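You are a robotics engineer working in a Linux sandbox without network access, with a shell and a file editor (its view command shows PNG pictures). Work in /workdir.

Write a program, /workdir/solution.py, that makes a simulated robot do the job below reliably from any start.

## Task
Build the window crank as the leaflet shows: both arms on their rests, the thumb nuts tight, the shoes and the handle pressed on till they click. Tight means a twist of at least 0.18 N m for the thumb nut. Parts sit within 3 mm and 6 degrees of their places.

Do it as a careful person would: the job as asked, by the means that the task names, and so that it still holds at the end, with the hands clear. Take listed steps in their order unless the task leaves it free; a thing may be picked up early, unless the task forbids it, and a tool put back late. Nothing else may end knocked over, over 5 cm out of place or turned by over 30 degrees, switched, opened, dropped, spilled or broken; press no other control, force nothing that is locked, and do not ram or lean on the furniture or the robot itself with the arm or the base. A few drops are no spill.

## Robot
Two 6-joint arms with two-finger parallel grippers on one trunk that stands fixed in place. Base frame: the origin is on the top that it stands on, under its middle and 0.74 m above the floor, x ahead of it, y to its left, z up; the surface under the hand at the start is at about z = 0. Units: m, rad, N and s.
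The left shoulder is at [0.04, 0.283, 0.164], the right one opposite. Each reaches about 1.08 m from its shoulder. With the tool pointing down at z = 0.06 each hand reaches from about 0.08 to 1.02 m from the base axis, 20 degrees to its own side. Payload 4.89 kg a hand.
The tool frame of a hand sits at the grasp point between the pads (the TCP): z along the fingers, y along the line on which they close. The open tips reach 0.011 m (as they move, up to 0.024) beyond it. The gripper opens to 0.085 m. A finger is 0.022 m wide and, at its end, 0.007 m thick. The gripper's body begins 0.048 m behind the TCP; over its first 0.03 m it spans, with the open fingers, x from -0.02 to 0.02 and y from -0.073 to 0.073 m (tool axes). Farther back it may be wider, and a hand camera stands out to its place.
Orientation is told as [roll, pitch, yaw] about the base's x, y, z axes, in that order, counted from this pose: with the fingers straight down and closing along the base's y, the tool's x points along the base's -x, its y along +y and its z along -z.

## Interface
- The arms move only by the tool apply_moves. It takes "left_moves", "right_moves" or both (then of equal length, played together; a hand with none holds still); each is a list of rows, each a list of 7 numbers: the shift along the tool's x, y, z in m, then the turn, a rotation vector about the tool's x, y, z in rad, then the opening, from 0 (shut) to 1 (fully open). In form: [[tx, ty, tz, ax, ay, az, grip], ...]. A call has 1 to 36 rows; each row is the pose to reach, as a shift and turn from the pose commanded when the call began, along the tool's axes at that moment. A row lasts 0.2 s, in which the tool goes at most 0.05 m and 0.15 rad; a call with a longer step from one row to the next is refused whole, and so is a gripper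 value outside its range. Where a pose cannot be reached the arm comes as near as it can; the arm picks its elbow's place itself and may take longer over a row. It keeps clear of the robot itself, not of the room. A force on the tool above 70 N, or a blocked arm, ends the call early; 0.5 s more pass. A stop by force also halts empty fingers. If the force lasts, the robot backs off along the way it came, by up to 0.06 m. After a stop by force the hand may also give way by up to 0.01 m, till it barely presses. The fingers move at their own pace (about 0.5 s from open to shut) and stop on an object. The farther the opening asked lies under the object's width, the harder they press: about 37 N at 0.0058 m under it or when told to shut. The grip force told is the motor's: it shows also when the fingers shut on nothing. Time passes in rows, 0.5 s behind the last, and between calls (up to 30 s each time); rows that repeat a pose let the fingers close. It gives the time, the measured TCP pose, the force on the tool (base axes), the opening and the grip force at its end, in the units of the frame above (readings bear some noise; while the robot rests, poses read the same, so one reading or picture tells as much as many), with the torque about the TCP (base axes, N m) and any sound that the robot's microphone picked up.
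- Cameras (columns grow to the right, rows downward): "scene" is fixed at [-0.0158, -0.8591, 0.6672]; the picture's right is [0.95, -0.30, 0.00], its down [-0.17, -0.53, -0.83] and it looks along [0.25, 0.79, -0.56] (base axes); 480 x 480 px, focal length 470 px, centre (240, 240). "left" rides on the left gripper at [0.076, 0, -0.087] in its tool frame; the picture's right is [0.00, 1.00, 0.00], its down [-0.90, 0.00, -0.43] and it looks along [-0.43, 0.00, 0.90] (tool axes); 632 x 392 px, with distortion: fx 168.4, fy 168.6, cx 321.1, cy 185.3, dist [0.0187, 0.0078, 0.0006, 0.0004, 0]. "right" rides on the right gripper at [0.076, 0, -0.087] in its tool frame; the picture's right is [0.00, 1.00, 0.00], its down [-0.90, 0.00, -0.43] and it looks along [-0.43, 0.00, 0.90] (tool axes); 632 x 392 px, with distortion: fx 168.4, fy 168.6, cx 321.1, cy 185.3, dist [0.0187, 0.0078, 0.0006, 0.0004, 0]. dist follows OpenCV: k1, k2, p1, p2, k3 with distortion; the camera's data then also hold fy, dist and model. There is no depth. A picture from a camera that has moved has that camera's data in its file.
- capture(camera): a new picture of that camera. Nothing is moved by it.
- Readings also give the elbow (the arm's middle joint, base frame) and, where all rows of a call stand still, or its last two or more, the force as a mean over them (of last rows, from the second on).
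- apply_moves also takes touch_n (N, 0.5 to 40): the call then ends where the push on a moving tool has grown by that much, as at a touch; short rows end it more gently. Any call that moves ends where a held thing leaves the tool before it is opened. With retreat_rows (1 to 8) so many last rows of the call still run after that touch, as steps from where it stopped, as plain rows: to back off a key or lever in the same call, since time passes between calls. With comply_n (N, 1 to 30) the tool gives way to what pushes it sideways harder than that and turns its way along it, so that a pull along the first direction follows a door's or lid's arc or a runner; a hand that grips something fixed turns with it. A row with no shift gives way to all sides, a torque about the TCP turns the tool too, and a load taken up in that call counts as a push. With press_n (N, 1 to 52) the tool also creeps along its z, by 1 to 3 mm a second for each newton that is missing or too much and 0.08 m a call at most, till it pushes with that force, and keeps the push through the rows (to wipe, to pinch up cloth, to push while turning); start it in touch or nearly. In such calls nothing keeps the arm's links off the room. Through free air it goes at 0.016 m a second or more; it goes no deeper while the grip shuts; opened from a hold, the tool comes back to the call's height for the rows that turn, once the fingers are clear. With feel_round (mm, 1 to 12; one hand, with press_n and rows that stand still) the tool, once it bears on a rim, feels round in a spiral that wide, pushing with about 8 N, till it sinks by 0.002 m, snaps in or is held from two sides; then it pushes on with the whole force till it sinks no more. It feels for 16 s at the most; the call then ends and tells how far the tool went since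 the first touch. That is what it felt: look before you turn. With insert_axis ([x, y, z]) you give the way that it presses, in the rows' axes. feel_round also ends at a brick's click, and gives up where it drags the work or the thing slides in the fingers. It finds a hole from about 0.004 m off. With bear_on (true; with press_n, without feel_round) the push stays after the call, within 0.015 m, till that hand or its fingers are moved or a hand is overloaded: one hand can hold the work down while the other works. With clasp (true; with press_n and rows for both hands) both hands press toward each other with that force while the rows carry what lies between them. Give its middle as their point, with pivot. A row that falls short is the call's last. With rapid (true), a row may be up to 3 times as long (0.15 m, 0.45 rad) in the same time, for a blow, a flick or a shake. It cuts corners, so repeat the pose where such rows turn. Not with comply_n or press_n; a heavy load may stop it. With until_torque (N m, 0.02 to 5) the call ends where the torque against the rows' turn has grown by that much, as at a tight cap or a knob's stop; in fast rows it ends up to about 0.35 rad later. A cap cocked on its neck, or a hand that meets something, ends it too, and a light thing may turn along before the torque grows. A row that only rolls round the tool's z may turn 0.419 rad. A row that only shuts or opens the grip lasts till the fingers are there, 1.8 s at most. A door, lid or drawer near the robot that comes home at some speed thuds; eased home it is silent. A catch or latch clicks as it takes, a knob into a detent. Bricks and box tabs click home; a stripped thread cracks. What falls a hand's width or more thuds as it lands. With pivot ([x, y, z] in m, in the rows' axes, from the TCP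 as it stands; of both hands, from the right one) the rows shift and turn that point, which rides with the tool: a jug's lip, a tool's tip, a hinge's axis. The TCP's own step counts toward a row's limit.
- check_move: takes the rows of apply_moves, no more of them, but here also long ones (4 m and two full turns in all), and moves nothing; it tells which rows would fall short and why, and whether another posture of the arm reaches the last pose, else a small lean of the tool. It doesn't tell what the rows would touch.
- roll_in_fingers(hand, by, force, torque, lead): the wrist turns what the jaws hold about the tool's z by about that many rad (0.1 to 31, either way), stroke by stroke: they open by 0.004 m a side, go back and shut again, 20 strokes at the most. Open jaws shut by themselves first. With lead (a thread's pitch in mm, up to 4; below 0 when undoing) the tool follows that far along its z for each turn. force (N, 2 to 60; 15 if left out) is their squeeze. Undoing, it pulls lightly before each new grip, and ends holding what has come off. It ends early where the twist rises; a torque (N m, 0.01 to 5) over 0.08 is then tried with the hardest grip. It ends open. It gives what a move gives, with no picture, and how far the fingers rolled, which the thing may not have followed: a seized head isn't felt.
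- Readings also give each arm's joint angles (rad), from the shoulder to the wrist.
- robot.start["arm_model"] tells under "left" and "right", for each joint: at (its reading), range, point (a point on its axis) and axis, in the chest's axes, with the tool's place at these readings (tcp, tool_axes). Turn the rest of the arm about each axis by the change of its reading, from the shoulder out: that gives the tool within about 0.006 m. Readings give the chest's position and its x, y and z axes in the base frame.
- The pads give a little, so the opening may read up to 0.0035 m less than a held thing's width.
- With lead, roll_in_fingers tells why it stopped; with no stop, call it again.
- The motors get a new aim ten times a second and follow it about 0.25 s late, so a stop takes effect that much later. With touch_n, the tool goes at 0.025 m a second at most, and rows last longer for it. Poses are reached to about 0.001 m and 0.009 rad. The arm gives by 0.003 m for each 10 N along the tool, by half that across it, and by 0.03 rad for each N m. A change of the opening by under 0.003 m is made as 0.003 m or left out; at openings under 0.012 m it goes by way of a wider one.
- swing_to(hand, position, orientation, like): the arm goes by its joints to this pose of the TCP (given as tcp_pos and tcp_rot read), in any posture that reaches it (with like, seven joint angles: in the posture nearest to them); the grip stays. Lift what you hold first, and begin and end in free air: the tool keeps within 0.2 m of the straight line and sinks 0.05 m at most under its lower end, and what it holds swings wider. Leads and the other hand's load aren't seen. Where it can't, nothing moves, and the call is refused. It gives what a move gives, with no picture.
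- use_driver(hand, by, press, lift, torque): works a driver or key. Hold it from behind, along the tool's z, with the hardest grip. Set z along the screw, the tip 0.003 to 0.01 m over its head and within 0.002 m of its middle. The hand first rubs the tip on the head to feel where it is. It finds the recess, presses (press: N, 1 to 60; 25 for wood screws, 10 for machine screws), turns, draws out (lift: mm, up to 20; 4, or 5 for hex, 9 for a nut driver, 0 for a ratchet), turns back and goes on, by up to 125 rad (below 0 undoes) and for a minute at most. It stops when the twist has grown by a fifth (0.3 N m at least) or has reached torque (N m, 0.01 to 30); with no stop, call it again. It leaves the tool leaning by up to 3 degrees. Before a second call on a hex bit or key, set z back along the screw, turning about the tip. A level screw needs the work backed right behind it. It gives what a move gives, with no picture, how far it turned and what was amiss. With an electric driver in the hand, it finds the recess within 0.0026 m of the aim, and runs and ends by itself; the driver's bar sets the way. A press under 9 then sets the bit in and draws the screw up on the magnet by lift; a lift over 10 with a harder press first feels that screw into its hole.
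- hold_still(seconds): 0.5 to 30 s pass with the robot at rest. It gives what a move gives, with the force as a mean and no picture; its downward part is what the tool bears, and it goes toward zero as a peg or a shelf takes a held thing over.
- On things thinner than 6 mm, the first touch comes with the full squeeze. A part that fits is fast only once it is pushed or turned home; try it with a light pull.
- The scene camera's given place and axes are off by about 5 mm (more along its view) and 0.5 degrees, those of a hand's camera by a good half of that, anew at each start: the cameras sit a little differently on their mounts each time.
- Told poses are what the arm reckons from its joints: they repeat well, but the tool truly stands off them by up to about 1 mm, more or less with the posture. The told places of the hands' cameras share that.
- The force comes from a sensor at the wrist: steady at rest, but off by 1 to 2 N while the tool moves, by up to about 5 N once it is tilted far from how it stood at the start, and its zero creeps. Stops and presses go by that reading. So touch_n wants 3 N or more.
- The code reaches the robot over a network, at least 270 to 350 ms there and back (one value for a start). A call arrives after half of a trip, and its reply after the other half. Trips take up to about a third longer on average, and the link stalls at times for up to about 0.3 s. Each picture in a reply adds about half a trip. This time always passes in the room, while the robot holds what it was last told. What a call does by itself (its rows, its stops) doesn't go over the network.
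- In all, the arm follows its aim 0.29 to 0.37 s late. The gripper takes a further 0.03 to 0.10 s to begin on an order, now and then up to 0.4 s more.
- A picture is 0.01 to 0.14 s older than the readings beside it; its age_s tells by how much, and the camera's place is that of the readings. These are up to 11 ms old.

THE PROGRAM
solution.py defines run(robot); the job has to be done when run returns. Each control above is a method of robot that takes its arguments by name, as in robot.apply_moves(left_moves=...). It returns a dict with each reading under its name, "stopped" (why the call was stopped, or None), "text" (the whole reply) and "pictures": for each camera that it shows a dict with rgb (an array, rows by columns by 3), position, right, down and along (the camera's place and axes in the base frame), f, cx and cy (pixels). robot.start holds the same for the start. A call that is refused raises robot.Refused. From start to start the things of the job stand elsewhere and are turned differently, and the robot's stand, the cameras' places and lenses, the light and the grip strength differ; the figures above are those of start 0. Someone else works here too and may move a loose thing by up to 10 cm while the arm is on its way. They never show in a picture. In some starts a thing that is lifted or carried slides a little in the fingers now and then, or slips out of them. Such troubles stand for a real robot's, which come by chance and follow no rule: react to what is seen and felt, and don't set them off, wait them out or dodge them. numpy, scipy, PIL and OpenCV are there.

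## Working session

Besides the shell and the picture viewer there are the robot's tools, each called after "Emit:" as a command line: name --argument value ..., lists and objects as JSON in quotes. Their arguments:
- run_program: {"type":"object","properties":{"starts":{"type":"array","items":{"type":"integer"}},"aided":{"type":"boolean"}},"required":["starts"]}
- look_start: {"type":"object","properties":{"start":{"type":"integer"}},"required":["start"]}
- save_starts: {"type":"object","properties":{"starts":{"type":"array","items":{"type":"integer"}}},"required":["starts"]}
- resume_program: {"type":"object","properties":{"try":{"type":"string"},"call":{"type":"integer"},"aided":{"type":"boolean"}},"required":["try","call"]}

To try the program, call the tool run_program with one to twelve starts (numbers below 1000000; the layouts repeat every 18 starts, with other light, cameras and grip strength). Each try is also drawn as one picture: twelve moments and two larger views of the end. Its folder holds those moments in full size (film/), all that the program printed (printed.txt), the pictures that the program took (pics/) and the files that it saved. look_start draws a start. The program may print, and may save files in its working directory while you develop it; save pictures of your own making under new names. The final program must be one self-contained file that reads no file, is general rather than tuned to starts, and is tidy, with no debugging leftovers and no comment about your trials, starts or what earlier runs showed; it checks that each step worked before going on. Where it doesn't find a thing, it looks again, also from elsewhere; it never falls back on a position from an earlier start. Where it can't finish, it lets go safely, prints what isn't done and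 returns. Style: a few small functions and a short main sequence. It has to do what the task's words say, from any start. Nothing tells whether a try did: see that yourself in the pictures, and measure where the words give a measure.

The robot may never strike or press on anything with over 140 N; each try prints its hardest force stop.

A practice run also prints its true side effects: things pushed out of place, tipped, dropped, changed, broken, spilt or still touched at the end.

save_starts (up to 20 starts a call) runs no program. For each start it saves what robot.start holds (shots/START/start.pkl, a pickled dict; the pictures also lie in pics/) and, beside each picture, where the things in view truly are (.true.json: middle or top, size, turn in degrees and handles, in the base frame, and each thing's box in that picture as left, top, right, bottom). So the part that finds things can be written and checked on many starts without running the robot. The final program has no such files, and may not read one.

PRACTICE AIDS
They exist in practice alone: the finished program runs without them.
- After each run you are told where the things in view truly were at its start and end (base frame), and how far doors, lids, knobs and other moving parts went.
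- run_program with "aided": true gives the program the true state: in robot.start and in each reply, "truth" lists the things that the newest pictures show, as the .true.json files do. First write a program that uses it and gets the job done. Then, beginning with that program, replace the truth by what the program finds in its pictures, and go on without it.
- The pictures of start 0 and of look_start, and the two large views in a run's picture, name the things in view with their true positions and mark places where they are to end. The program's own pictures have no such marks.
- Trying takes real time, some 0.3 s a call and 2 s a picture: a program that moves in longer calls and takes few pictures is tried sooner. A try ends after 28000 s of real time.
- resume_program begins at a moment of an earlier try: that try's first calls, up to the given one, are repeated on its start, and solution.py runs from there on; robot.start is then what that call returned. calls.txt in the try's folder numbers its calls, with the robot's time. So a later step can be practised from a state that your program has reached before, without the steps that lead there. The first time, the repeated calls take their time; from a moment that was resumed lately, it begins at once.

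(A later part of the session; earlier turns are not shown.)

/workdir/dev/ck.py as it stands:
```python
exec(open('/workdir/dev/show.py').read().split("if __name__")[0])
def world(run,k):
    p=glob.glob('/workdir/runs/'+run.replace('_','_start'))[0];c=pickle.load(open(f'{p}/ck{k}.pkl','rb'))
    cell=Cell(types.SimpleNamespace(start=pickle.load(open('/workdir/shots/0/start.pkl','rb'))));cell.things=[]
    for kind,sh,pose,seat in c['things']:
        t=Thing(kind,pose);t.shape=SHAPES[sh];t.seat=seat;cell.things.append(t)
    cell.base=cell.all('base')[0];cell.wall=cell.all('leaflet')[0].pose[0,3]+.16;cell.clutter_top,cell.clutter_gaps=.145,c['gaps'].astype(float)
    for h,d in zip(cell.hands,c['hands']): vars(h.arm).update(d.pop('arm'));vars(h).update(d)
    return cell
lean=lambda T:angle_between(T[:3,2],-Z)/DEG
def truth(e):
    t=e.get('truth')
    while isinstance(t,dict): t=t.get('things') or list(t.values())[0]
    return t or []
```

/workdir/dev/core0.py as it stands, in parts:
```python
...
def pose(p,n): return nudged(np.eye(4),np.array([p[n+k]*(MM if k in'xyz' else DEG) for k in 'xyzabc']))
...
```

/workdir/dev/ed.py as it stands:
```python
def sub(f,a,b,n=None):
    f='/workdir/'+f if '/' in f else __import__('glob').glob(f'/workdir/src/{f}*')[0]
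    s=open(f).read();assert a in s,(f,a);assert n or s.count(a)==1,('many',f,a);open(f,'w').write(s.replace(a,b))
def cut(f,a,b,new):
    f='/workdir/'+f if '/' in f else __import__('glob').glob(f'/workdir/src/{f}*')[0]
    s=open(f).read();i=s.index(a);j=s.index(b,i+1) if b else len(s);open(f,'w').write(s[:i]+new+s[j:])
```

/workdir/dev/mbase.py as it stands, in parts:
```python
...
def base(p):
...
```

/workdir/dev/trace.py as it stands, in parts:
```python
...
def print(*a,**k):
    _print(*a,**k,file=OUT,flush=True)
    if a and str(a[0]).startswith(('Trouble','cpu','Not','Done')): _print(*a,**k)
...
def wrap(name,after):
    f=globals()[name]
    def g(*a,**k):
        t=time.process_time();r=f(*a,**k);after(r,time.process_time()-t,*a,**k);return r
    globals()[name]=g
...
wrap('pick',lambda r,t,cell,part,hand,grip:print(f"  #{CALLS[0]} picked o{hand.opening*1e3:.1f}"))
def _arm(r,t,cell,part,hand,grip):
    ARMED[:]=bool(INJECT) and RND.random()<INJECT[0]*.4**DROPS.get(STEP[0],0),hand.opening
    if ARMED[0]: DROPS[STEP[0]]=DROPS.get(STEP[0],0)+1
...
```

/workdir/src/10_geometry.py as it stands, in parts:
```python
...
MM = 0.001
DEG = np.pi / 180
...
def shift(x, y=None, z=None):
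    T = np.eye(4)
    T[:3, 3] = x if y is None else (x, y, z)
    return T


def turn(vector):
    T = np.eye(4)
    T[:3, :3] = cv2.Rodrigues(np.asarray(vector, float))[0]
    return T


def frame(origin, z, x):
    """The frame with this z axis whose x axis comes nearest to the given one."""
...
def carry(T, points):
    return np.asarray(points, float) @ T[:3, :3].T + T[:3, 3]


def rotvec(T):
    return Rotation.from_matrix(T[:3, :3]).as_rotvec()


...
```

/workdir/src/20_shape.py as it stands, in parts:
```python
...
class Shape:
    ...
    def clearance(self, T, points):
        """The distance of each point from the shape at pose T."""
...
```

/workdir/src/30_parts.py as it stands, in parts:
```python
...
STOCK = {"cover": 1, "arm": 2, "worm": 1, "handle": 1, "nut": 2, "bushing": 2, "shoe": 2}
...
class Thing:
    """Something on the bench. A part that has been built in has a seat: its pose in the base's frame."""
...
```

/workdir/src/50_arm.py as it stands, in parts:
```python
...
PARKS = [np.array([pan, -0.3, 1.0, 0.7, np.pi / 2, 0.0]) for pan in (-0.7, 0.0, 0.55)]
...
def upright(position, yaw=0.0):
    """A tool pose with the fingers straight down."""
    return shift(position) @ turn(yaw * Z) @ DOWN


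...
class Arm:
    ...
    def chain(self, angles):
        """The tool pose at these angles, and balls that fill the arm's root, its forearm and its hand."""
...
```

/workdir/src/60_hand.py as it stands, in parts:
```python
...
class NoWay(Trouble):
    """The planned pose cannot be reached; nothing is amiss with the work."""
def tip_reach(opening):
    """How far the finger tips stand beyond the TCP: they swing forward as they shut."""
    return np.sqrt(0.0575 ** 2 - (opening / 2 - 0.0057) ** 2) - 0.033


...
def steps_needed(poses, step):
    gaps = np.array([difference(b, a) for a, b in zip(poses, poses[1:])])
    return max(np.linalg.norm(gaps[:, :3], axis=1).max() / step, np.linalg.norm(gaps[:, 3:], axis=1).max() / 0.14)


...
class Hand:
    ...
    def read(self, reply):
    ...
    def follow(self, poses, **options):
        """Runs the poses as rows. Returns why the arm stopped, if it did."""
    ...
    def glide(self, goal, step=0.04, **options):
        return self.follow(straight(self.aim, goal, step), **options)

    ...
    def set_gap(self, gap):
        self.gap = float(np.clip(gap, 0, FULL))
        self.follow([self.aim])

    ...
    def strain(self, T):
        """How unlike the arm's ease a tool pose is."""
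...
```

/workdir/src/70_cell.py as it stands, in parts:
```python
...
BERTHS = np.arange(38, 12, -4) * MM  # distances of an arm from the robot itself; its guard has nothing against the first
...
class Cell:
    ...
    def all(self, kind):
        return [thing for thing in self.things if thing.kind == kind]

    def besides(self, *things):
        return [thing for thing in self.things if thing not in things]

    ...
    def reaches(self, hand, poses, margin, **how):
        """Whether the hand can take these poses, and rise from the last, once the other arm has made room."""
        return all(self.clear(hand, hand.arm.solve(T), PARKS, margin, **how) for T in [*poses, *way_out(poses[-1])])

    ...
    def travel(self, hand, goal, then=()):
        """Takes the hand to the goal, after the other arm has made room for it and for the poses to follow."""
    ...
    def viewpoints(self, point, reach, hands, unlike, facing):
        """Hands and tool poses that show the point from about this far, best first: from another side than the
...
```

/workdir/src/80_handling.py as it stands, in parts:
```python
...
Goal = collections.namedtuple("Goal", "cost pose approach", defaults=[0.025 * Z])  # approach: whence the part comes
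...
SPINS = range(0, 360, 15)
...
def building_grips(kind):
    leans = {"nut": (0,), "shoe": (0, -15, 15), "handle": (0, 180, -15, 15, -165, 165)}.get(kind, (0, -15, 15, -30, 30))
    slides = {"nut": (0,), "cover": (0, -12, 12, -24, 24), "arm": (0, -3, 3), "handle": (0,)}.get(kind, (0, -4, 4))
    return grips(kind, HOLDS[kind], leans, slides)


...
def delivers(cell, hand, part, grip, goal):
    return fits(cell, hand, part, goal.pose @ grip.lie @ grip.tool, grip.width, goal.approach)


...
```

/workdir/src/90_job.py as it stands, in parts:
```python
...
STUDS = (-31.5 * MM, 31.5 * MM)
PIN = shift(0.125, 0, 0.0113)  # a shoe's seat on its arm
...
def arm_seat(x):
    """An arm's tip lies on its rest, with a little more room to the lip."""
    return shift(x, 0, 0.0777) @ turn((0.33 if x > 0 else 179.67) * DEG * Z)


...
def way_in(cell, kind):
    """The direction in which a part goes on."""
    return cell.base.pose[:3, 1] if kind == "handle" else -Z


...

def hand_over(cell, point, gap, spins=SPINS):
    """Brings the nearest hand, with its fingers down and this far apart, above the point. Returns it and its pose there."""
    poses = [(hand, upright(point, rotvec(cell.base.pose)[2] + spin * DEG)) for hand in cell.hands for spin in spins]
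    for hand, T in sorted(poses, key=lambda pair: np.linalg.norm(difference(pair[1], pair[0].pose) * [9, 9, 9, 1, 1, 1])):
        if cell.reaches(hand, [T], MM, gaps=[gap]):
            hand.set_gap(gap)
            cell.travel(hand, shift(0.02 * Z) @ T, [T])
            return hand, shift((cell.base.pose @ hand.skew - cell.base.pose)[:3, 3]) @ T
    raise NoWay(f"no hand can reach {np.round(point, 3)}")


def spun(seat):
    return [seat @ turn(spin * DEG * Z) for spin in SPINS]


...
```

View /tmp/a.png

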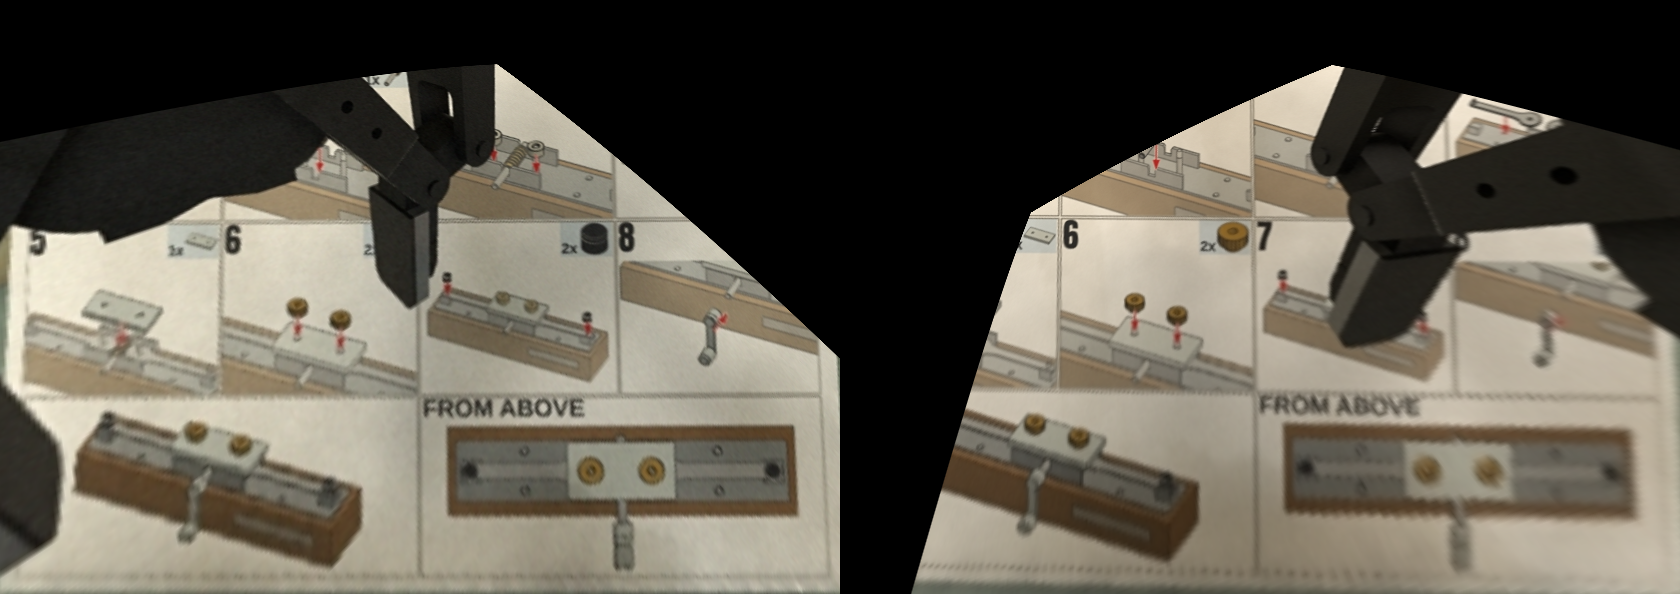

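```bash
cd /workdir && python3 - <<'E'
exec(open('dev/ed.py').read())
import re
for f in ('src/75_scout.py','src/90_job.py'):
    s=open(f).read()
    s=re.sub(r'\n +print\(f"   .*','',s).replace('\n    print()\n','\n')
    open(f,'w').write(s)
sub('dev/trace.py',"def _arm(","""wrap('enter',lambda r,t,*a,**k:print(f"   entered {r*1e3:.1f}"))
wrap('sits',lambda r,t,cell,part,views:print(f"   sits {part.kind} {r}"))
wrap('pin_of',lambda r,t,*a:print(f"   pin {r[:3,3]*1e3}"))
wrap('stray_pose',lambda r,t,kind,*a:print(f"   hunt {kind} {r[0]:.2f}"))
def _arm(""")
E
grep -n "print" src/*.py; cat > /tmp/lay.py <<'E'
exec(open('/workdir/dev/ck.py').read())
for s in range(151,169):
    cell=world(f"0{49 if s<160 else 50}_{s}",1)
    l=cell.all('leaflet')[0]
    print(s%18,(cell.base.pose[:2,3]*1e3).round(),round(rotvec(cell.base.pose)[2]/DEG),'leaf',(l.pose[:2,3]*1e3).round(),'boards',[((b.pose[:2,3]*1e3).round().tolist()) for b in cell.all('board')])
E
./py /tmp/lay.py
```

```text
src/90_job.py:330:            print(f"Trouble: {trouble}")
src/90_job.py:340:            print("Not done:", ", ".join(name for name, _ in STEPS[done:]))
7 [350. -77.] -86 leaf [491. -64.] boards [[329.0, 224.0], [330.0, -385.0]]
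8 [329.  23.] -91 leaf [492.  21.] boards [[329.0, 325.0], [322.0, -306.0]]
9 [261.  45.] 136 leaf [447.  26.] boards [[276.0, 369.0], [280.0, -285.0]]
10 [371. -83.] -91 leaf [496. -88.] boards [[327.0, 220.0], [329.0, -385.0]]
11 [386. -65.] -87 leaf [494. -81.] boards [[330.0, 226.0], [325.0, -395.0]]
12 [416.  30.] -89 leaf [495.  19.] boards [[387.0, 369.0], [330.0, -284.0]]
13 [ 296. -338.] -93 leaf [ 444. -340.] boards [[279.0, -25.0], [264.0, -643.0]]
14 [398.  30.] -81 leaf [494.  15.] boards [[331.0, 326.0], [329.0, -285.0]]
15 [322. -72.] -75 leaf [443. -79.] boards [[279.0, 225.0], [279.0, -385.0]]
16 [365. -20.] -93 leaf [495. -15.] boards [[329.0, 275.0], [313.0, -329.0]]
17 [337.  14.] -115 leaf [486. -52.] boards [[306.0, 347.0], [312.0, -282.0]]
0 [332. -49.] -91 leaf [434.  30.] boards [[262.0, 272.0], [277.0, -335.0]]
1 [320.  14.] -91 leaf [492.  20.] boards [[309.0, 335.0], [329.0, -285.0]]
2 [360. -48.] -89 leaf [490. -30.] boards [[329.0, 275.0], [330.0, -336.0]]
3 [316. 111.] -121 leaf [497. 120.] boards [[322.0, 416.0], [329.0, -185.0]]
4 [317.  18.] -107 leaf [498.  15.] boards [[330.0, 325.0], [328.0, -285.0]]
5 [331.  11.] 77 leaf [495.  20.] boards [[330.0, 325.0], [329.0, -286.0]]
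6 [347.  22.] -91 leaf [497.  39.] boards [[330.0, 325.0], [330.0, -285.0]]
```

```bash
cd /workdir && cat > dev/tlay.py <<'E'
exec(open('/workdir/dev/ck.py').read())
seed,N=int(sys.argv[1]),int(sys.argv[2]);R=np.random.default_rng(seed)
hanging=frame([0,-0.052,0.08],X,-Z)
JOBS=[('worm',[shift(0,0,.08)],.05,0)]+[('bushing',spun(shift(x,0,.0715)),.0592,.018) for x in STUDS]+[('arm',[arm_seat(x)],.05,0) for x in STUDS]+[('cover',[shift(0,0,.082)@turn(a*Z) for a in (0,np.pi)],.05,0)]+[('nut',spun(shift(x,0,.1115)),.021,0) for x in STUDS]+[('shoe',spun(arm_seat(x)@PIN),.025,0) for x in STUDS]+[('handle',[hanging@turn(r*DEG*Y) for r in (-90,90,-75,75,-60,60)],.024,0)]
def make():
    while True:
        cell=world('050_166',1);cell.clutter_gaps[:]=1
        dx,dy=R.choice([0,-.05]),R.choice([R.uniform(-.15,.15),R.uniform(-.42,.42)])
        cell.things=[t for t in cell.things if t.kind not in STOCK]
        for t in cell.things:
            if t.kind!='foot': t.pose=shift(dx,dy-.02,0)@t.pose
        cell.wall+=dx
        yaw=R.uniform(-180,180)
        cell.base.pose=shift(.33+dx+R.uniform(-.05,.09),dy+R.uniform(-.08,.08),0)@turn(yaw*DEG*Z)
        sk=carry(cell.base.pose,np.array([(x,y,z) for x in np.linspace(-.18,.18,19) for y in (-.045,0,.045) for z in (0.003,.06)]))
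        feet=min(t.shape.clearance(t.pose,carry(u.pose,[(x,y,.005) for x in (-.09,0,.09) for y in np.linspace(-.145,.145,7)])).min() for t in cell.all('foot') for u in cell.all('board'))
        if feet>.005 and min(t.shape.clearance(t.pose,sk).min() for t in cell.besides(cell.base))>.02: return cell,yaw,dx,dy
for n in range(N):
    cell,yaw,dx,dy=make();bad=[];low=[]
    for h in cell.hands: h.angles=PARKS[1];h.pose=h.aim=h.arm.chain(PARKS[1])[0]
    for h in cell.hands:
        if sum(1 for _ in itertools.islice(cell.viewpoints(carry(cell.base.pose,.1*Z),.15,[h],(),None),20))<20: bad.append('cal'+h.side)
    for kind,seats,hover,drop in JOBS:
        part=Thing(kind,shift(0.3,2,0));goals=[Goal(0,cell.base.pose@shift(drop*Z)@s,(drop-hover)*way_in(cell,kind)) for s in seats]
        for face in ((1,-1) if kind=='handle' else (1,)):
            pairs=sorted(itertools.product([g for g in building_grips(kind) if g.tool[2,2]*face<0],goals),key=lambda p:p[0].cost+R.random())[:400];ok=None
            for cell.berth in BERTHS[::2]:
                for (g,goal),h in itertools.product(pairs,cell.hands):
                    if h.strain(goal.pose@g.tool)<np.inf and delivers(cell,h,part,g,goal): ok=h,g,goal;break
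                if ok: break
            if not ok: bad.append(kind+('-' if face<0 else ''))
            elif cell.berth<BERTHS[0]: low.append(f"{kind}{cell.berth*1e3:.0f}")
        part.seat=seats[0];part.pose=cell.base.pose@seats[0];cell.things.append(part)
        if kind in('nut','shoe'):
            cell.berth=BERTHS[-1]
            P,gap,spins=(part.middle+(tip_reach(.0256)-.005)*Z,.038,SPINS) if kind=='nut' else (carry(part.pose,tip_reach(.018)*Z),.04,(0,180,-20,20,160,200))
            if not any(cell.reaches(h,[upright(P,(yaw+s)*DEG)],MM,gaps=[gap]) for h in cell.hands for s in spins): bad.append('over'+kind)
    if bad or low: print(f"dx{dx:.2f} dy{dy:.2f} base{(cell.base.pose[:2,3]*1e3).round()} yaw{yaw:.0f}",'BAD' if bad else '',*bad,'low',*low,flush=True)
print('done',N)
E
(timeout 560 ./py dev/tlay.py 1 60 > /tmp/l1.txt 2>&1 &) ; timeout 560 ./py dev/tlay.py 2 60 > /tmp/l2.txt 2>&1; sleep 5; cat /tmp/l1.txt /tmp/l2.txt
```

```text
dx-0.05 dy-0.24 base[ 232. -276.] yaw146 BAD shoe shoe low
dx-0.05 dy-0.34 base[ 245. -283.] yaw173 BAD shoe shoe overshoe low
dx0.00 dy-0.26 base[ 313. -270.] yaw121 BAD shoe shoe low
dx-0.05 dy-0.06 base[237.  13.] yaw9 BAD shoe shoe low
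dx-0.05 dy-0.07 base[258. -60.] yaw131 BAD shoe shoe low
dx0.00 dy-0.11 base[ 281. -111.] yaw-140 BAD shoe shoe low
dx0.00 dy-0.11 base[ 360. -113.] yaw-111 BAD shoe shoe low
dx0.00 dy0.07 base[290.  19.] yaw148 BAD shoe shoe low
dx0.00 dy-0.40 base[ 287. -395.] yaw-67 BAD shoe shoe handle- low handle22
dx0.00 dy-0.01 base[290. -71.] yaw167 BAD shoe shoe low
dx0.00 dy0.10 base[293.  29.] yaw-28 BAD shoe shoe low
dx0.00 dy-0.12 base[ 317. -104.] yaw58 BAD shoe shoe low
dx0.00 dy0.20 base[306. 236.] yaw37 BAD shoe shoe low
dx0.00 dy-0.08 base[ 287. -114.] yaw-26 BAD shoe shoe low
dx0.00 dy-0.00 base[281.  -4.] yaw-91 BAD shoe shoe low
dx0.00 dy0.32 base[282. 299.] yaw41 BAD shoe shoe low
dx0.00 dy0.07 base[292.  81.] yaw50 BAD shoe shoe low
dx0.00 dy-0.09 base[ 293. -164.] yaw32 BAD shoe shoe low
dx0.00 dy0.10 base[289.  67.] yaw145 BAD shoe shoe low
dx0.00 dy0.04 base[306.  37.] yaw102 BAD shoe shoe low
dx-0.05 dy-0.28 base[ 240. -238.] yaw151 BAD shoe shoe low
dx-0.05 dy0.28 base[310. 285.] yaw-89 BAD shoe shoe low
dx0.00 dy-0.03 base[351. -36.] yaw109 BAD shoe shoe low
dx0.00 dy-0.01 base[349. -17.] yaw119 BAD shoe shoe low
dx0.00 dy-0.12 base[ 281. -105.] yaw-59 BAD shoe shoe low
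dx0.00 dy0.02 base[342.  34.] yaw-59 BAD shoe shoe low
dx0.00 dy-0.32 base[ 392. -320.] yaw92 BAD shoe shoe low
dx0.00 dy0.15 base[289. 165.] yaw-26 BAD shoe shoe low
dx-0.05 dy0.07 base[260.  59.] yaw46 BAD shoe shoe low
dx0.00 dy0.40 base[327. 399.] yaw-118 BAD shoe shoe low
dx0.00 dy0.26 base[373. 267.] yaw-111 BAD shoe shoe low
dx0.00 dy-0.06 base[307. -63.] yaw-82 BAD shoe shoe low
dx0.00 dy0.13 base[324. 119.] yaw58 BAD shoe shoe low
dx0.00 dy0.13 base[281. 138.] yaw84 BAD shoe shoe low
dx-0.05 dy-0.16 base[ 232. -112.] yaw161 BAD shoe shoe low
dx0.00 dy-0.18 base[ 361. -190.] yaw-97 BAD shoe shoe low
dx0.00 dy-0.10 base[ 324. -112.] yaw-124 BAD shoe shoe low
dx-0.05 dy-0.06 base[234. -61.] yaw-70 BAD shoe shoe low
dx-0.05 dy0.29 base[258. 294.] yaw55 BAD shoe shoe low
dx-0.05 dy0.28 base[234. 251.] yaw2 BAD shoe overshoe shoe low
dx0.00 dy0.17 base[287. 176.] yaw-69 BAD shoe shoe low
dx-0.05 dy0.37 base[333. 374.] yaw102 BAD shoe shoe low
dx0.00 dy0.04 base[393.  36.] yaw90 BAD shoe shoe low
dx-0.05 dy-0.24 base[ 236. -190.] yaw-3 BAD shoe shoe low
dx0.00 dy0.28 base[281. 241.] yaw8 BAD shoe shoe low
dx0.00 dy0.39 base[282. 321.] yaw30 BAD shoe shoe low
dx-0.05 dy0.33 base[347. 318.] yaw-100 BAD shoe shoe low
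dx-0.05 dy0.15 base[260. 180.] yaw-139 BAD shoe shoe low
dx0.00 dy0.14 base[406. 139.] yaw-99 BAD shoe shoe low
dx0.00 dy-0.09 base[303. -74.] yaw44 BAD shoe shoe low
dx0.00 dy0.13 base[287. 165.] yaw-146 BAD shoe shoe low
dx0.00 dy-0.12 base[ 290. -121.] yaw-75 BAD shoe shoe low
dx0.00 dy0.08 base[411.  80.] yaw86 BAD shoe shoe low
dx0.00 dy-0.24 base[ 290. -221.] yaw25 BAD shoe shoe low
dx-0.05 dy0.33 base[283. 332.] yaw-84 BAD shoe shoe low
dx0.00 dy-0.06 base[286. -48.] yaw60 BAD shoe shoe low
dx-0.05 dy0.17 base[247. 175.] yaw-44 BAD shoe shoe low
dx0.00 dy-0.01 base[296.   4.] yaw-35 BAD shoe shoe low
dx0.00 dy-0.12 base[ 282. -136.] yaw-133 BAD shoe shoe low
dx0.00 dy0.10 base[381.  97.] yaw-101 BAD shoe shoe low
done 60
dx0.00 dy-0.28 base[ 341. -261.] yaw-125 BAD shoe shoe low
dx-0.05 dy0.07 base[238.   0.] yaw157 BAD shoe shoe low
dx0.00 dy-0.01 base[300. -11.] yaw115 BAD shoe shoe low
dx0.00 dy0.01 base[350.   8.] yaw-73 BAD shoe shoe low
dx0.00 dy-0.02 base[378. -21.] yaw89 BAD shoe shoe low
dx0.00 dy-0.04 base[290. -32.] yaw-64 BAD shoe shoe low
dx0.00 dy0.15 base[296. 153.] yaw-107 BAD shoe shoe low
dx0.00 dy-0.16 base[ 315. -170.] yaw-133 BAD shoe shoe low
dx0.00 dy-0.10 base[ 298. -101.] yaw134 BAD shoe shoe low
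dx0.00 dy0.16 base[284. 155.] yaw-29 BAD shoe shoe low
dx0.00 dy-0.09 base[ 304. -113.] yaw-51 BAD shoe shoe low
dx0.00 dy0.00 base[362.   1.] yaw-96 BAD shoe shoe low
dx0.00 dy-0.04 base[297.  26.] yaw0 BAD shoe shoe low
dx0.00 dy-0.07 base[329. -61.] yaw-115 BAD shoe shoe low
dx-0.05 dy0.15 base[231. 211.] yaw-161 BAD shoe shoe low
dx0.00 dy-0.03 base[298.  13.] yaw-36 BAD shoe shoe low
dx0.00 dy0.06 base[293.  86.] yaw34 BAD shoe shoe low
dx0.00 dy0.04 base[304.  25.] yaw139 BAD shoe shoe low
dx0.00 dy-0.09 base[ 285. -158.] yaw-7 BAD shoe shoe low
dx-0.05 dy-0.07 base[240. -56.] yaw120 BAD shoe shoe low
dx0.00 dy0.01 base[288.  58.] yaw-159 BAD shoe shoe low
dx0.00 dy0.38 base[311. 392.] yaw-86 BAD shoe shoe low handle22
dx0.00 dy-0.03 base[281. -89.] yaw148 BAD shoe shoe low
dx0.00 dy-0.19 base[ 290. -203.] yaw-157 BAD shoe shoe low
dx-0.05 dy-0.16 base[ 257. -167.] yaw-55 BAD shoe shoe low
dx0.00 dy0.41 base[354. 404.] yaw90 BAD shoe shoe low
dx0.00 dy-0.26 base[ 362. -265.] yaw-92 BAD shoe shoe low
dx-0.05 dy0.07 base[247.  37.] yaw134 BAD shoe shoe low
dx0.00 dy-0.09 base[334. -79.] yaw63 BAD shoe shoe low
dx0.00 dy0.20 base[299. 190.] yaw121 BAD shoe shoe low
dx-0.05 dy0.37 base[341. 355.] yaw97 BAD shoe shoe low
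dx0.00 dy0.40 base[303. 367.] yaw47 BAD shoe shoe low
dx-0.05 dy-0.07 base[256. -66.] yaw-54 BAD shoe shoe low
dx0.00 dy-0.01 base[284. -11.] yaw-170 BAD shoe shoe low
dx0.00 dy-0.08 base[316. -89.] yaw-110 BAD shoe shoe low
dx0.00 dy0.13 base[310. 101.] yaw138 BAD shoe shoe low
dx-0.05 dy0.25 base[238. 235.] yaw-6 BAD shoe overshoe shoe low
dx-0.05 dy0.38 base[324. 382.] yaw-98 BAD shoe shoe low
dx0.00 dy-0.11 base[296. -97.] yaw-132 BAD shoe shoe low
dx0.00 dy0.13 base[284. 125.] yaw117 BAD shoe shoe low
dx0.00 dy-0.05 base[396. -42.] yaw-84 BAD shoe shoe low
dx-0.05 dy-0.07 base[234. -77.] yaw-15 BAD shoe shoe low
dx0.00 dy-0.11 base[ 328. -124.] yaw57 BAD shoe shoe low
dx0.00 dy0.10 base[298.  97.] yaw69 BAD shoe shoe low
dx-0.05 dy0.38 base[283. 379.] yaw-84 BAD shoe shoe handle- low
dx0.00 dy0.39 base[306. 399.] yaw140 BAD shoe shoe overshoe low
dx0.00 dy-0.11 base[ 360. -118.] yaw101 BAD shoe shoe low
dx0.00 dy0.09 base[281.  81.] yaw-44 BAD shoe shoe low
dx0.00 dy0.12 base[331. 123.] yaw-99 BAD shoe shoe low
dx0.00 dy0.05 base[292.  39.] yaw-5 BAD shoe shoe low
dx0.00 dy0.03 base[288.  17.] yaw-164 BAD shoe shoe low
dx0.00 dy-0.29 base[ 289. -266.] yaw173 BAD shoe shoe low
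dx0.00 dy0.01 base[286. -51.] yaw-176 BAD shoe shoe low
dx0.00 dy-0.32 base[ 280. -285.] yaw149 BAD shoe shoe low
dx0.00 dy0.35 base[307. 351.] yaw-142 BAD shoe shoe low
dx0.00 dy-0.04 base[354. -35.] yaw-97 BAD shoe shoe low
dx-0.05 dy-0.08 base[249. -74.] yaw127 BAD shoe shoe low
dx0.00 dy0.21 base[304. 208.] yaw-127 BAD shoe shoe low
dx-0.05 dy-0.15 base[ 296. -150.] yaw-121 BAD shoe shoe low
dx0.00 dy-0.30 base[ 363. -300.] yaw73 BAD shoe shoe low
done 60
```

```bash
cd /workdir && sed -i 's/key=lambda p:p\[0\].cost+R.random())\[:400\]/key=lambda p:R.random())[:300]/' dev/tlay.py; (timeout 560 ./py dev/tlay.py 1 150 > /tmp/l1.txt 2>&1 &) ; timeout 560 ./py dev/tlay.py 2 150 > /tmp/l2.txt 2>&1; sleep 15; cat /tmp/l1.txt /tmp/l2.txt | head -60
```

```text
dx-0.05 dy-0.34 base[ 245. -283.] yaw173 BAD overshoe low
dx-0.05 dy-0.06 base[237.  13.] yaw9  low shoe22
dx0.00 dy-0.40 base[ 287. -395.] yaw-67 BAD handle- low handle22
dx-0.05 dy0.28 base[234. 251.] yaw2 BAD overshoe low
dx0.00 dy-0.29 base[ 287. -300.] yaw-76  low handle30
dx-0.05 dy-0.34 base[ 250. -305.] yaw-31  low handle22
dx0.00 dy-0.31 base[ 282. -304.] yaw79 BAD overshoe low
dx-0.05 dy0.34 base[250. 315.] yaw-147  low handle22
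dx-0.05 dy-0.39 base[ 240. -334.] yaw158 BAD overshoe low
dx0.00 dy0.39 base[317. 381.] yaw-100  low handle30
dx0.00 dy0.41 base[292. 416.] yaw120 BAD nut overnut low
dx-0.05 dy-0.31 base[ 267. -314.] yaw67 BAD overshoe low
dx-0.05 dy-0.36 base[ 233. -372.] yaw-73 BAD handle handle- low
dx0.00 dy-0.27 base[ 414. -272.] yaw84 BAD handle low
done 150
dx0.00 dy0.38 base[311. 392.] yaw-86  low handle22
dx-0.05 dy0.25 base[238. 235.] yaw-6 BAD overshoe low
dx-0.05 dy-0.07 base[234. -77.] yaw-15  low shoe30
dx-0.05 dy0.38 base[283. 379.] yaw-84 BAD handle- low
dx0.00 dy0.39 base[306. 399.] yaw140 BAD overshoe low shoe22
dx-0.05 dy0.32 base[236. 348.] yaw33 BAD overshoe low
dx0.00 dy0.35 base[307. 362.] yaw-124  low handle22
dx-0.05 dy0.41 base[320. 400.] yaw-107  low handle30
dx-0.05 dy-0.31 base[ 248. -287.] yaw-33  low handle22
dx0.00 dy-0.32 base[ 284. -350.] yaw-29  low handle30
dx-0.05 dy0.36 base[281. 366.] yaw120 BAD overshoe low
dx0.00 dy0.35 base[281. 377.] yaw-141  low handle22
dx0.00 dy-0.40 base[ 301. -462.] yaw32 BAD overshoe low nut22
dx-0.05 dy-0.31 base[ 244. -322.] yaw-43 BAD handle- low handle22
done 150
```

```bash
cd /workdir && for d in runs/049_* runs/050_* runs/041_*; do echo -n "${d:14} "; sed -n '/== step 15/,$p' $d/trace.txt | grep -E "^   -?[0-9.]+:|heard: snap" | sed -E 's/#[0-9]+ apply [lr] .*f\[([^]]*)\].*heard: snap/SNAP/; s/:[0-9.]+( |$)/ /g' | tr -s ' \n' ' ' | cut -c1-120; echo; done | grep -v '^$'
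```

```text
151  0.2:3 0.8:7 1.3:14 SNAP 3.0:17 
152  0.2:4 0.4:7 1.3:13 SNAP 2.9:17 
153  0.4:-0 1.2:5 1.7:10 2.9:15 SNAP 4.4:18 
154  1.0:-1 1.8:3 2.0:5 2.9:12 4.4:13 SNAP 5.4:17 
155  0.2:4 0.5:9 1.3:13 SNAP 3.3:17 
156  1.0:1 1.0:5 1.4:12 2.4:16 SNAP 6.4:19 
157  0.4:3 0.8:6 1.2:11 1.9:16 SNAP 6.7:17 
158  0.1:4 0.6:10 1.5:16 SNAP 3.0:18 
159  0.1:4 0.5:10 SNAP 1.8:14 
160  -0.1:6 0.2:10 SNAP 1.4:14 
161  0.6:1 1.0:5 1.4:11 SNAP 3.0:14 
162  0.3:3 1.1:7 1.6:11 SNAP 4.1:13 
163  0.1:9 0.8:14 SNAP 2.2:16 
164  0.1:5 0.5:10 1.1:15 SNAP 3.0:19 
165  0.2:10 2.1:10 3.0:10 5.1:12 SNAP 6.4:14 
166  0.1:6 0.4:9 SNAP 1.5:12 
167  1.0:-1 2.3:-0 2.6:3 2.9:8 4.6:12 SNAP 5.8:14 
168  0.4:1 2.8:1 2.7:4 3.3:8 4.5:13 SNAP 6.0:17 
126  0.1:3 0.5:8 SNAP 1.7:14 
127  0.1:6 0.3:11 SNAP 1.5:14 
128  0.1:6 0.4:10 1.2:15 SNAP 2.9:19 
129  0.1:3 0.6:9 1.5:13 SNAP 2.5:19 
130  0.3:10 2.7:10 2.9:11 SNAP 4.5:13 
131  0.8:-1 1.8:2 2.2:6 2.8:11 4.4:13 SNAP 9.2:13 
132  -0.0:4 0.5:8 SNAP 1.6:13 
133  0.1:6 0.4:10 1.4:15 SNAP 3.3:18 
134  -0.1:9 1.6:12 3.0:13 5.2:12 SNAP 6.0:13 
```

```bash
cd /workdir && cat > /tmp/x.py <<'E'
def push_home(hand, way, what):
    start = hand.aim;hand.follow([start]*3);f0=-hand.force@way;out=f'f0 {f0:.1f} '
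    for depth in np.arange(0.5, 16, 0.75):
        hand.follow([shift(depth * MM * way) @ start] * 3)
        out+=f" {(hand.pose - start)[:3, 3] @ way / MM:.1f}:{-hand.force @ way:.1f}"+'*'*('snap' in hand.heard)
    hand.glide(hand.pose);hand.glide(shift(-.003*way)@hand.pose);_print(out)
E
./mk /workdir/runs/050_start167/ck15.pkl 99 /tmp/x.py; grep "== step 15" runs/050_start167/trace.txt runs/041_start131/trace.txt runs/049_start156/trace.txt
```

```text
        out+=f" {(hand.pose - start)[:3, 3] @ way / MM:.1f}:{-hand.force @ way:.1f}"+'*'*('snap' in 
    hand.glide(hand.pose);hand.glide(shift(-.003*way)@hand.pose);_print(out)
runs/050_start167/trace.txt:== step 15 at call 524
runs/041_start131/trace.txt:== step 15 at call 576
runs/049_start156/trace.txt:== step 15 at call 684
```

Emit:
resume_program --try "050_start167" --call 524 --aided true

```text
start 167: the program ran to its end; ended at 1555 s after 77 calls; force stops 0; side effects: none; picture: runs/051_start167/film.png
truly, at the start (base frame, m): crank operator base middle [0.331, 0.011, 0.056], turned 77.0 degrees; bushing middle [0.365, 0.228, 0.011], turned 123.0 degrees; gear arm middle [0.373, 0.37, 0.028], turned -180.0 degrees; bushing middle [0.192, 0.355, 0.015], turned 36.0 degrees; gear arm middle [0.373, 0.28, 0.028], turned -180.0 degrees; worm shaft middle [0.405, -0.235, 0.025], turned -90.0 degrees; gear cover middle [0.325, -0.342, 0.018], turned -110.0 degrees; slide shoe middle [0.211, 0.242, 0.016], turned -86.0 degrees; thumb nut middle [0.484, -0.365, 0.012], turned -178.0 degrees; slide shoe middle [0.202, 0.411, 0.016], turned 78.0 degrees; thumb nut middle [0.409, -0.281, 0.018], turned -147.0 degrees; leaflet middle [0.59, 0.02, 0.133], turned -90.0 degrees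; faucet body middle [0.4, 0.69, 0.071], turned -90.0 degrees; gear parts board middle [0.33, 0.325, 0.011], turned -90.0 degrees
truly, at the end (base frame, m): crank operator base middle [0.318, 0.013, 0.056], turned 77.0 degrees; gear arm middle [0.338, 0.099, 0.085], turned 77.0 degrees; gear arm middle [0.299, -0.072, 0.085], turned -103.0 degrees; worm shaft middle [0.333, 0.01, 0.08], turned 166.0 degrees; gear cover middle [0.319, 0.013, 0.092], turned -103.0 degrees; slide shoe middle [0.283, -0.139, 0.089], turned -138.0 degrees; thumb nut middle [0.326, 0.044, 0.109], turned 112.0 degrees; slide shoe middle [0.353, 0.166, 0.089], turned -68.0 degrees; thumb nut middle [0.311, -0.017, 0.109], turned -155.0 degrees; crank handle middle [0.391, -0.004, 0.053], turned 77.0 degrees; leaflet middle [0.59, 0.02, 0.133], turned -90.0 degrees; worm parts board middle [0.33, -0.285, 0.013], turned -90.0 degrees; gear parts board middle [0.33, 0.325, 0.011], turned -90.0 degrees
f0 -1.2  -0.0:-0.7 1.3:-0.5 1.7:-0.4 1.8:1.5 2.1:5.2 2.6:8.9 3.4:11.3 3.9:12.6 4.8:14.0* 5.3:16.7* 5.6:19.2* 11.3:12.4* 11.5:12.1* 11.5:11.9* 11.6:12.5* 11.9:13.0* 12.3:13.1* 13.5:13.4* 13.6:13.4* 13.8:15.7* 15.0:15.9*
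Trouble: the handle is not on its seat
judge arm0 arm2 wor1 cov1 sho1 nut1 sho0 nut1 han0
cpu 11 calls 601
```

```bash
cd /workdir && python3 - <<'E'
exec(open('dev/ed.py').read())
cut('90','def hand_over(','def spun(','''def hand_over(cell, point, gap, spins=SPINS, leans=(0,)):
    """Brings the nearest hand, with its fingers down and this far apart, above the pose in which their tips are at the
    point. Returns it and that pose."""
    yaw = rotvec(cell.base.pose)[2]
    for lean in leans:
        poses = [upright(point, yaw + spin * DEG) @ turn(lean * DEG * Y) @ shift(0, 0, -tip_reach(gap)) for spin in spins]
        for hand, T in sorted(itertools.product(cell.hands, poses), key=lambda pair: steps_needed([pair[0].pose, pair[1]], 0.015)):
            if cell.reaches(hand, [T], MM, gaps=[gap]):
                hand.set_gap(gap)
                cell.travel(hand, shift(0.02 * Z) @ T, [T])
                return hand, shift((cell.base.pose @ hand.skew - cell.base.pose)[:3, 3]) @ T
    raise NoWay(f"no hand can reach {np.round(point, 3)}")


''')
E
python3 -c "
import numpy as np
t=lambda o:np.sqrt(0.0575 ** 2 - (o / 2 - 0.0057) ** 2) - 0.033
print([round(t(o)*1e3,2) for o in (0,.013,.018,.0256,.038,.04)])"; sed -n '/^def spun/,$p' src/90_job.py
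```

```text
[np.float64(24.22), np.float64(24.49), np.float64(24.41), np.float64(24.06), np.float64(22.94), np.float64(22.69)]
def spun(seat):
    return [seat @ turn(spin * DEG * Z) for spin in SPINS]


def set_in(cell, kind, seats, entry, drop=0.0):
    if built(cell, kind, seats[0][0, 3]):
        return
    hand, seat, _ = bring(cell, kind, seats, max(entry + 0.012, 0.05), drop)
    enter(cell, hand, seat, entry)
    hand.glide(shift((drop - 0.003 - short_of(cell, hand, seat)) * Z) @ hand.aim, 2 * MM, touch_n=8)
    if short_of(cell, hand, seat) > drop + 0.0035:
        check_hold(cell, hand, cell.look(hand))
    if short_of(cell, hand, seat) > drop + 0.0035:
        raise Trouble(f"the {kind} does not go down to its seat")
    leave(cell, hand, seat)


def screw_nut(cell, x):
    if built(cell, "nut", x):
        return
    hand, seat, _ = bring(cell, "nut", spun(shift(x, 0, 0.1115)), 0.021)
    if not 0.003 < enter(cell, hand, seat, 0.0126, 0.011, 0.002) < 0.0115:
        raise Trouble("the nut does not sit on its stud's end")
    hand.screw()
    leave(cell, hand, seat)


def tighten(cell, x):
    """Takes the nut anew and makes sure that it is tight now that both are on."""
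    screw_nut(cell, x)
    nut = built(cell, "nut", x)
    cell.placing = nut, nut.seat
    hand, T = hand_over(cell, nut.middle + (tip_reach(0.0256) - 0.005) * Z, 0.038)
    hand.settle(shift(0.012 * Z) @ T)
    tight = not hand.glide(T, 3 * MM, touch_n=5) and hand.screw()
    hand.set_gap(0.038)
    back_out(hand)
    if not tight:
        raise Trouble("the nut does not come tight")


def push_home(hand, way, what):
    """Pushes harder and harder until there is a click."""
    start = hand.aim
    for depth in np.arange(1, 15, 1.5):
        if "snap" in hand.heard or -hand.force @ way > 35:
            break
        hand.follow([shift(depth * MM * way) @ start] * 3)
    hand.glide(hand.pose)
    if "snap" not in hand.heard:
        raise Trouble(f"the {what} did not click")


def slide_on(cell, hand, seat, entry):
    if enter(cell, hand, seat, entry, entry - 0.002) > entry / 2:
        raise Trouble(f"the {hand.load.kind} does not go on")


def pin_of(cell, x, view):
    """The seat of the shoe on this side, as the view shows its arm."""
    arm = built(cell, "arm", x)
    check_seat(cell, arm, view, (0.4, 0.4, 0.3, 0.05, 0.05, 1.5))
    return arm.seat @ PIN


def set_shoe(cell, x):
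    if built(cell, "shoe", x):
        return
    hand, seat, view = bring(cell, "shoe", spun(built(cell, "arm", x).seat @ PIN), 0.025)
    pin = pin_of(cell, x, view)
    seat[:3, 3] = pin[:3, 3]
    slide_on(cell, hand, seat, 0.011)
    leave(cell, hand, pin)


def straighten(cell, x, least):
    """Sees to it that an arm's pin lies between least and 1.5 mm across the base, by shutting the fingers on its shoe."""
    shoe, place = built(cell, "shoe", x), arm_seat(x) @ PIN
    aim = None
    for _ in range(4):
        view = cell.look_at(shoe.middle, 0.15)
        if check_base(cell, view):
            shoe.seat = pin_of(cell, x, view) @ shift(0, 0, 2 * MM)
            cell.move_base(cell.base.pose)
            if least < shoe.seat[1, 3] < 1.5 * MM:
                return
            aim = place if aim is None else shift(0, np.clip((place - shoe.seat)[1, 3], -1.5 * MM, 1.5 * MM), 0) @ aim
            hand, T = hand_over(cell, carry(cell.base.pose @ aim, tip_reach(0.018) * Z), 0.04, (0, 180, -20, 20, 160, 200))
            hand.settle(shift(0.012 * Z) @ T)
            if not hand.glide(T, 3 * MM, touch_n=5):
                hand.set_gap(0.013)
            hand.set_gap(0.04)
            back_out(hand)
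    raise Trouble("the arm does not lie straight on its rest")


def press_shoe(cell, x):
    """Presses the shoe down with the shut fingers' tips, well clear of the rest's lip."""
    set_shoe(cell, x)
    shoe = built(cell, "shoe", x)
    cell.placing = shoe, arm_seat(x) @ PIN
    if not shoe.clicked:
        straighten(cell, x, 0.0)
        hand, T = hand_over(cell, shoe.middle + (0.008 + tip_reach(0)) * Z, 0.0)
        hand.heard = ""
        hand.glide(shift(0.003 * Z) @ T)
        hand.glide(shift(-0.006 * Z) @ T, 2 * MM, touch_n=5)
        push_home(hand, -Z, "shoe")
        shoe.clicked = True
        back_out(hand)
    straighten(cell, x, -1.5 * MM)


def fit_handle(cell):
    if built(cell, "handle"):
        return
    worm, hanging = cell.all("worm")[0], frame([0, -0.052, 0.08], X, -Z)
    hand, seat, view = bring(cell, "handle", [hanging @ turn(roll * DEG * Y) for roll in (-90, 90, -75, 75, -60, 60)], 0.024)
    check_seat(cell, worm, view, (0.7, 1, 0.3, 0.3, 0.1, 1))
    axis = worm.seat @ shift(0, 0, -0.08)
    slide_on(cell, hand, axis @ seat, 0.014)
    push_home(hand, way_in(cell, "handle"), "handle")
    leave(cell, hand, hanging)


def set_worm(cell):
    set_in(cell, "worm", [shift(0, 0, 0.08)], 0.016)


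def set_bushing(cell, x):
    set_in(cell, "bushing", spun(shift(x, 0, 0.0715)), 0.0472, drop=0.018)


def set_arm(cell, x):
    set_in(cell, "arm", [arm_seat(x)], 0.035)


def set_cover(cell):
    set_in(cell, "cover", [shift(0, 0, 0.082) @ turn(a * Z) for a in (0, np.pi)], 0.0307)


def at_both_ends(*steps):
    return [(name, functools.partial(step, x=x)) for x in STUDS for name, step in steps]


STEPS = [("looking over the bench", get_to_know),
         ("worm", set_worm),
         *at_both_ends(("bushing", set_bushing)),
         *at_both_ends(("arm", set_arm)),
         ("cover", set_cover),
         *at_both_ends(("thumb nut on", screw_nut)),
         *at_both_ends(("thumb nut tight", tighten)),
         *at_both_ends(("shoe on", set_shoe), ("shoe clicked", press_shoe)),
         ("handle", fit_handle)]


def free_hands(cell):
    """Backs both hands away from the work, and lays down what they still hold."""
    for hand in cell.hands:
        if hand.load:
            put_back(cell, hand)
        elif hand.pose[2, 3] < 0.15:
            hand.let_go()
            back_out(hand, 0.04)


def attempt(cell, step, tries=10):
    """Tries a step until it works, with the arms nearer to the robot itself each time."""
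    cell.barred, cell.placing = [], None
    for tried in range(tries):
        cell.berth = BERTHS[:tried + 1][-1]
        try:
            if tried:
                free_hands(cell)
            if tried and step is not get_to_know:
                find_base_again(cell)
            if cell.placing:
                review(cell, *cell.placing)
            return step(cell)
        except Trouble as trouble:
            print(f"Trouble: {trouble}")
    raise Trouble(f"it failed {tries} times")


def run(robot):
    cell = Cell(robot)
    for done, (_, step) in enumerate(STEPS):
        try:
            attempt(cell, step)
        except Trouble:
            print("Not done:", ", ".join(name for name, _ in STEPS[done:]))
            break
    with contextlib.suppress(Trouble):
        free_hands(cell)
        for hand in cell.hands:
            cell.park(hand)
```

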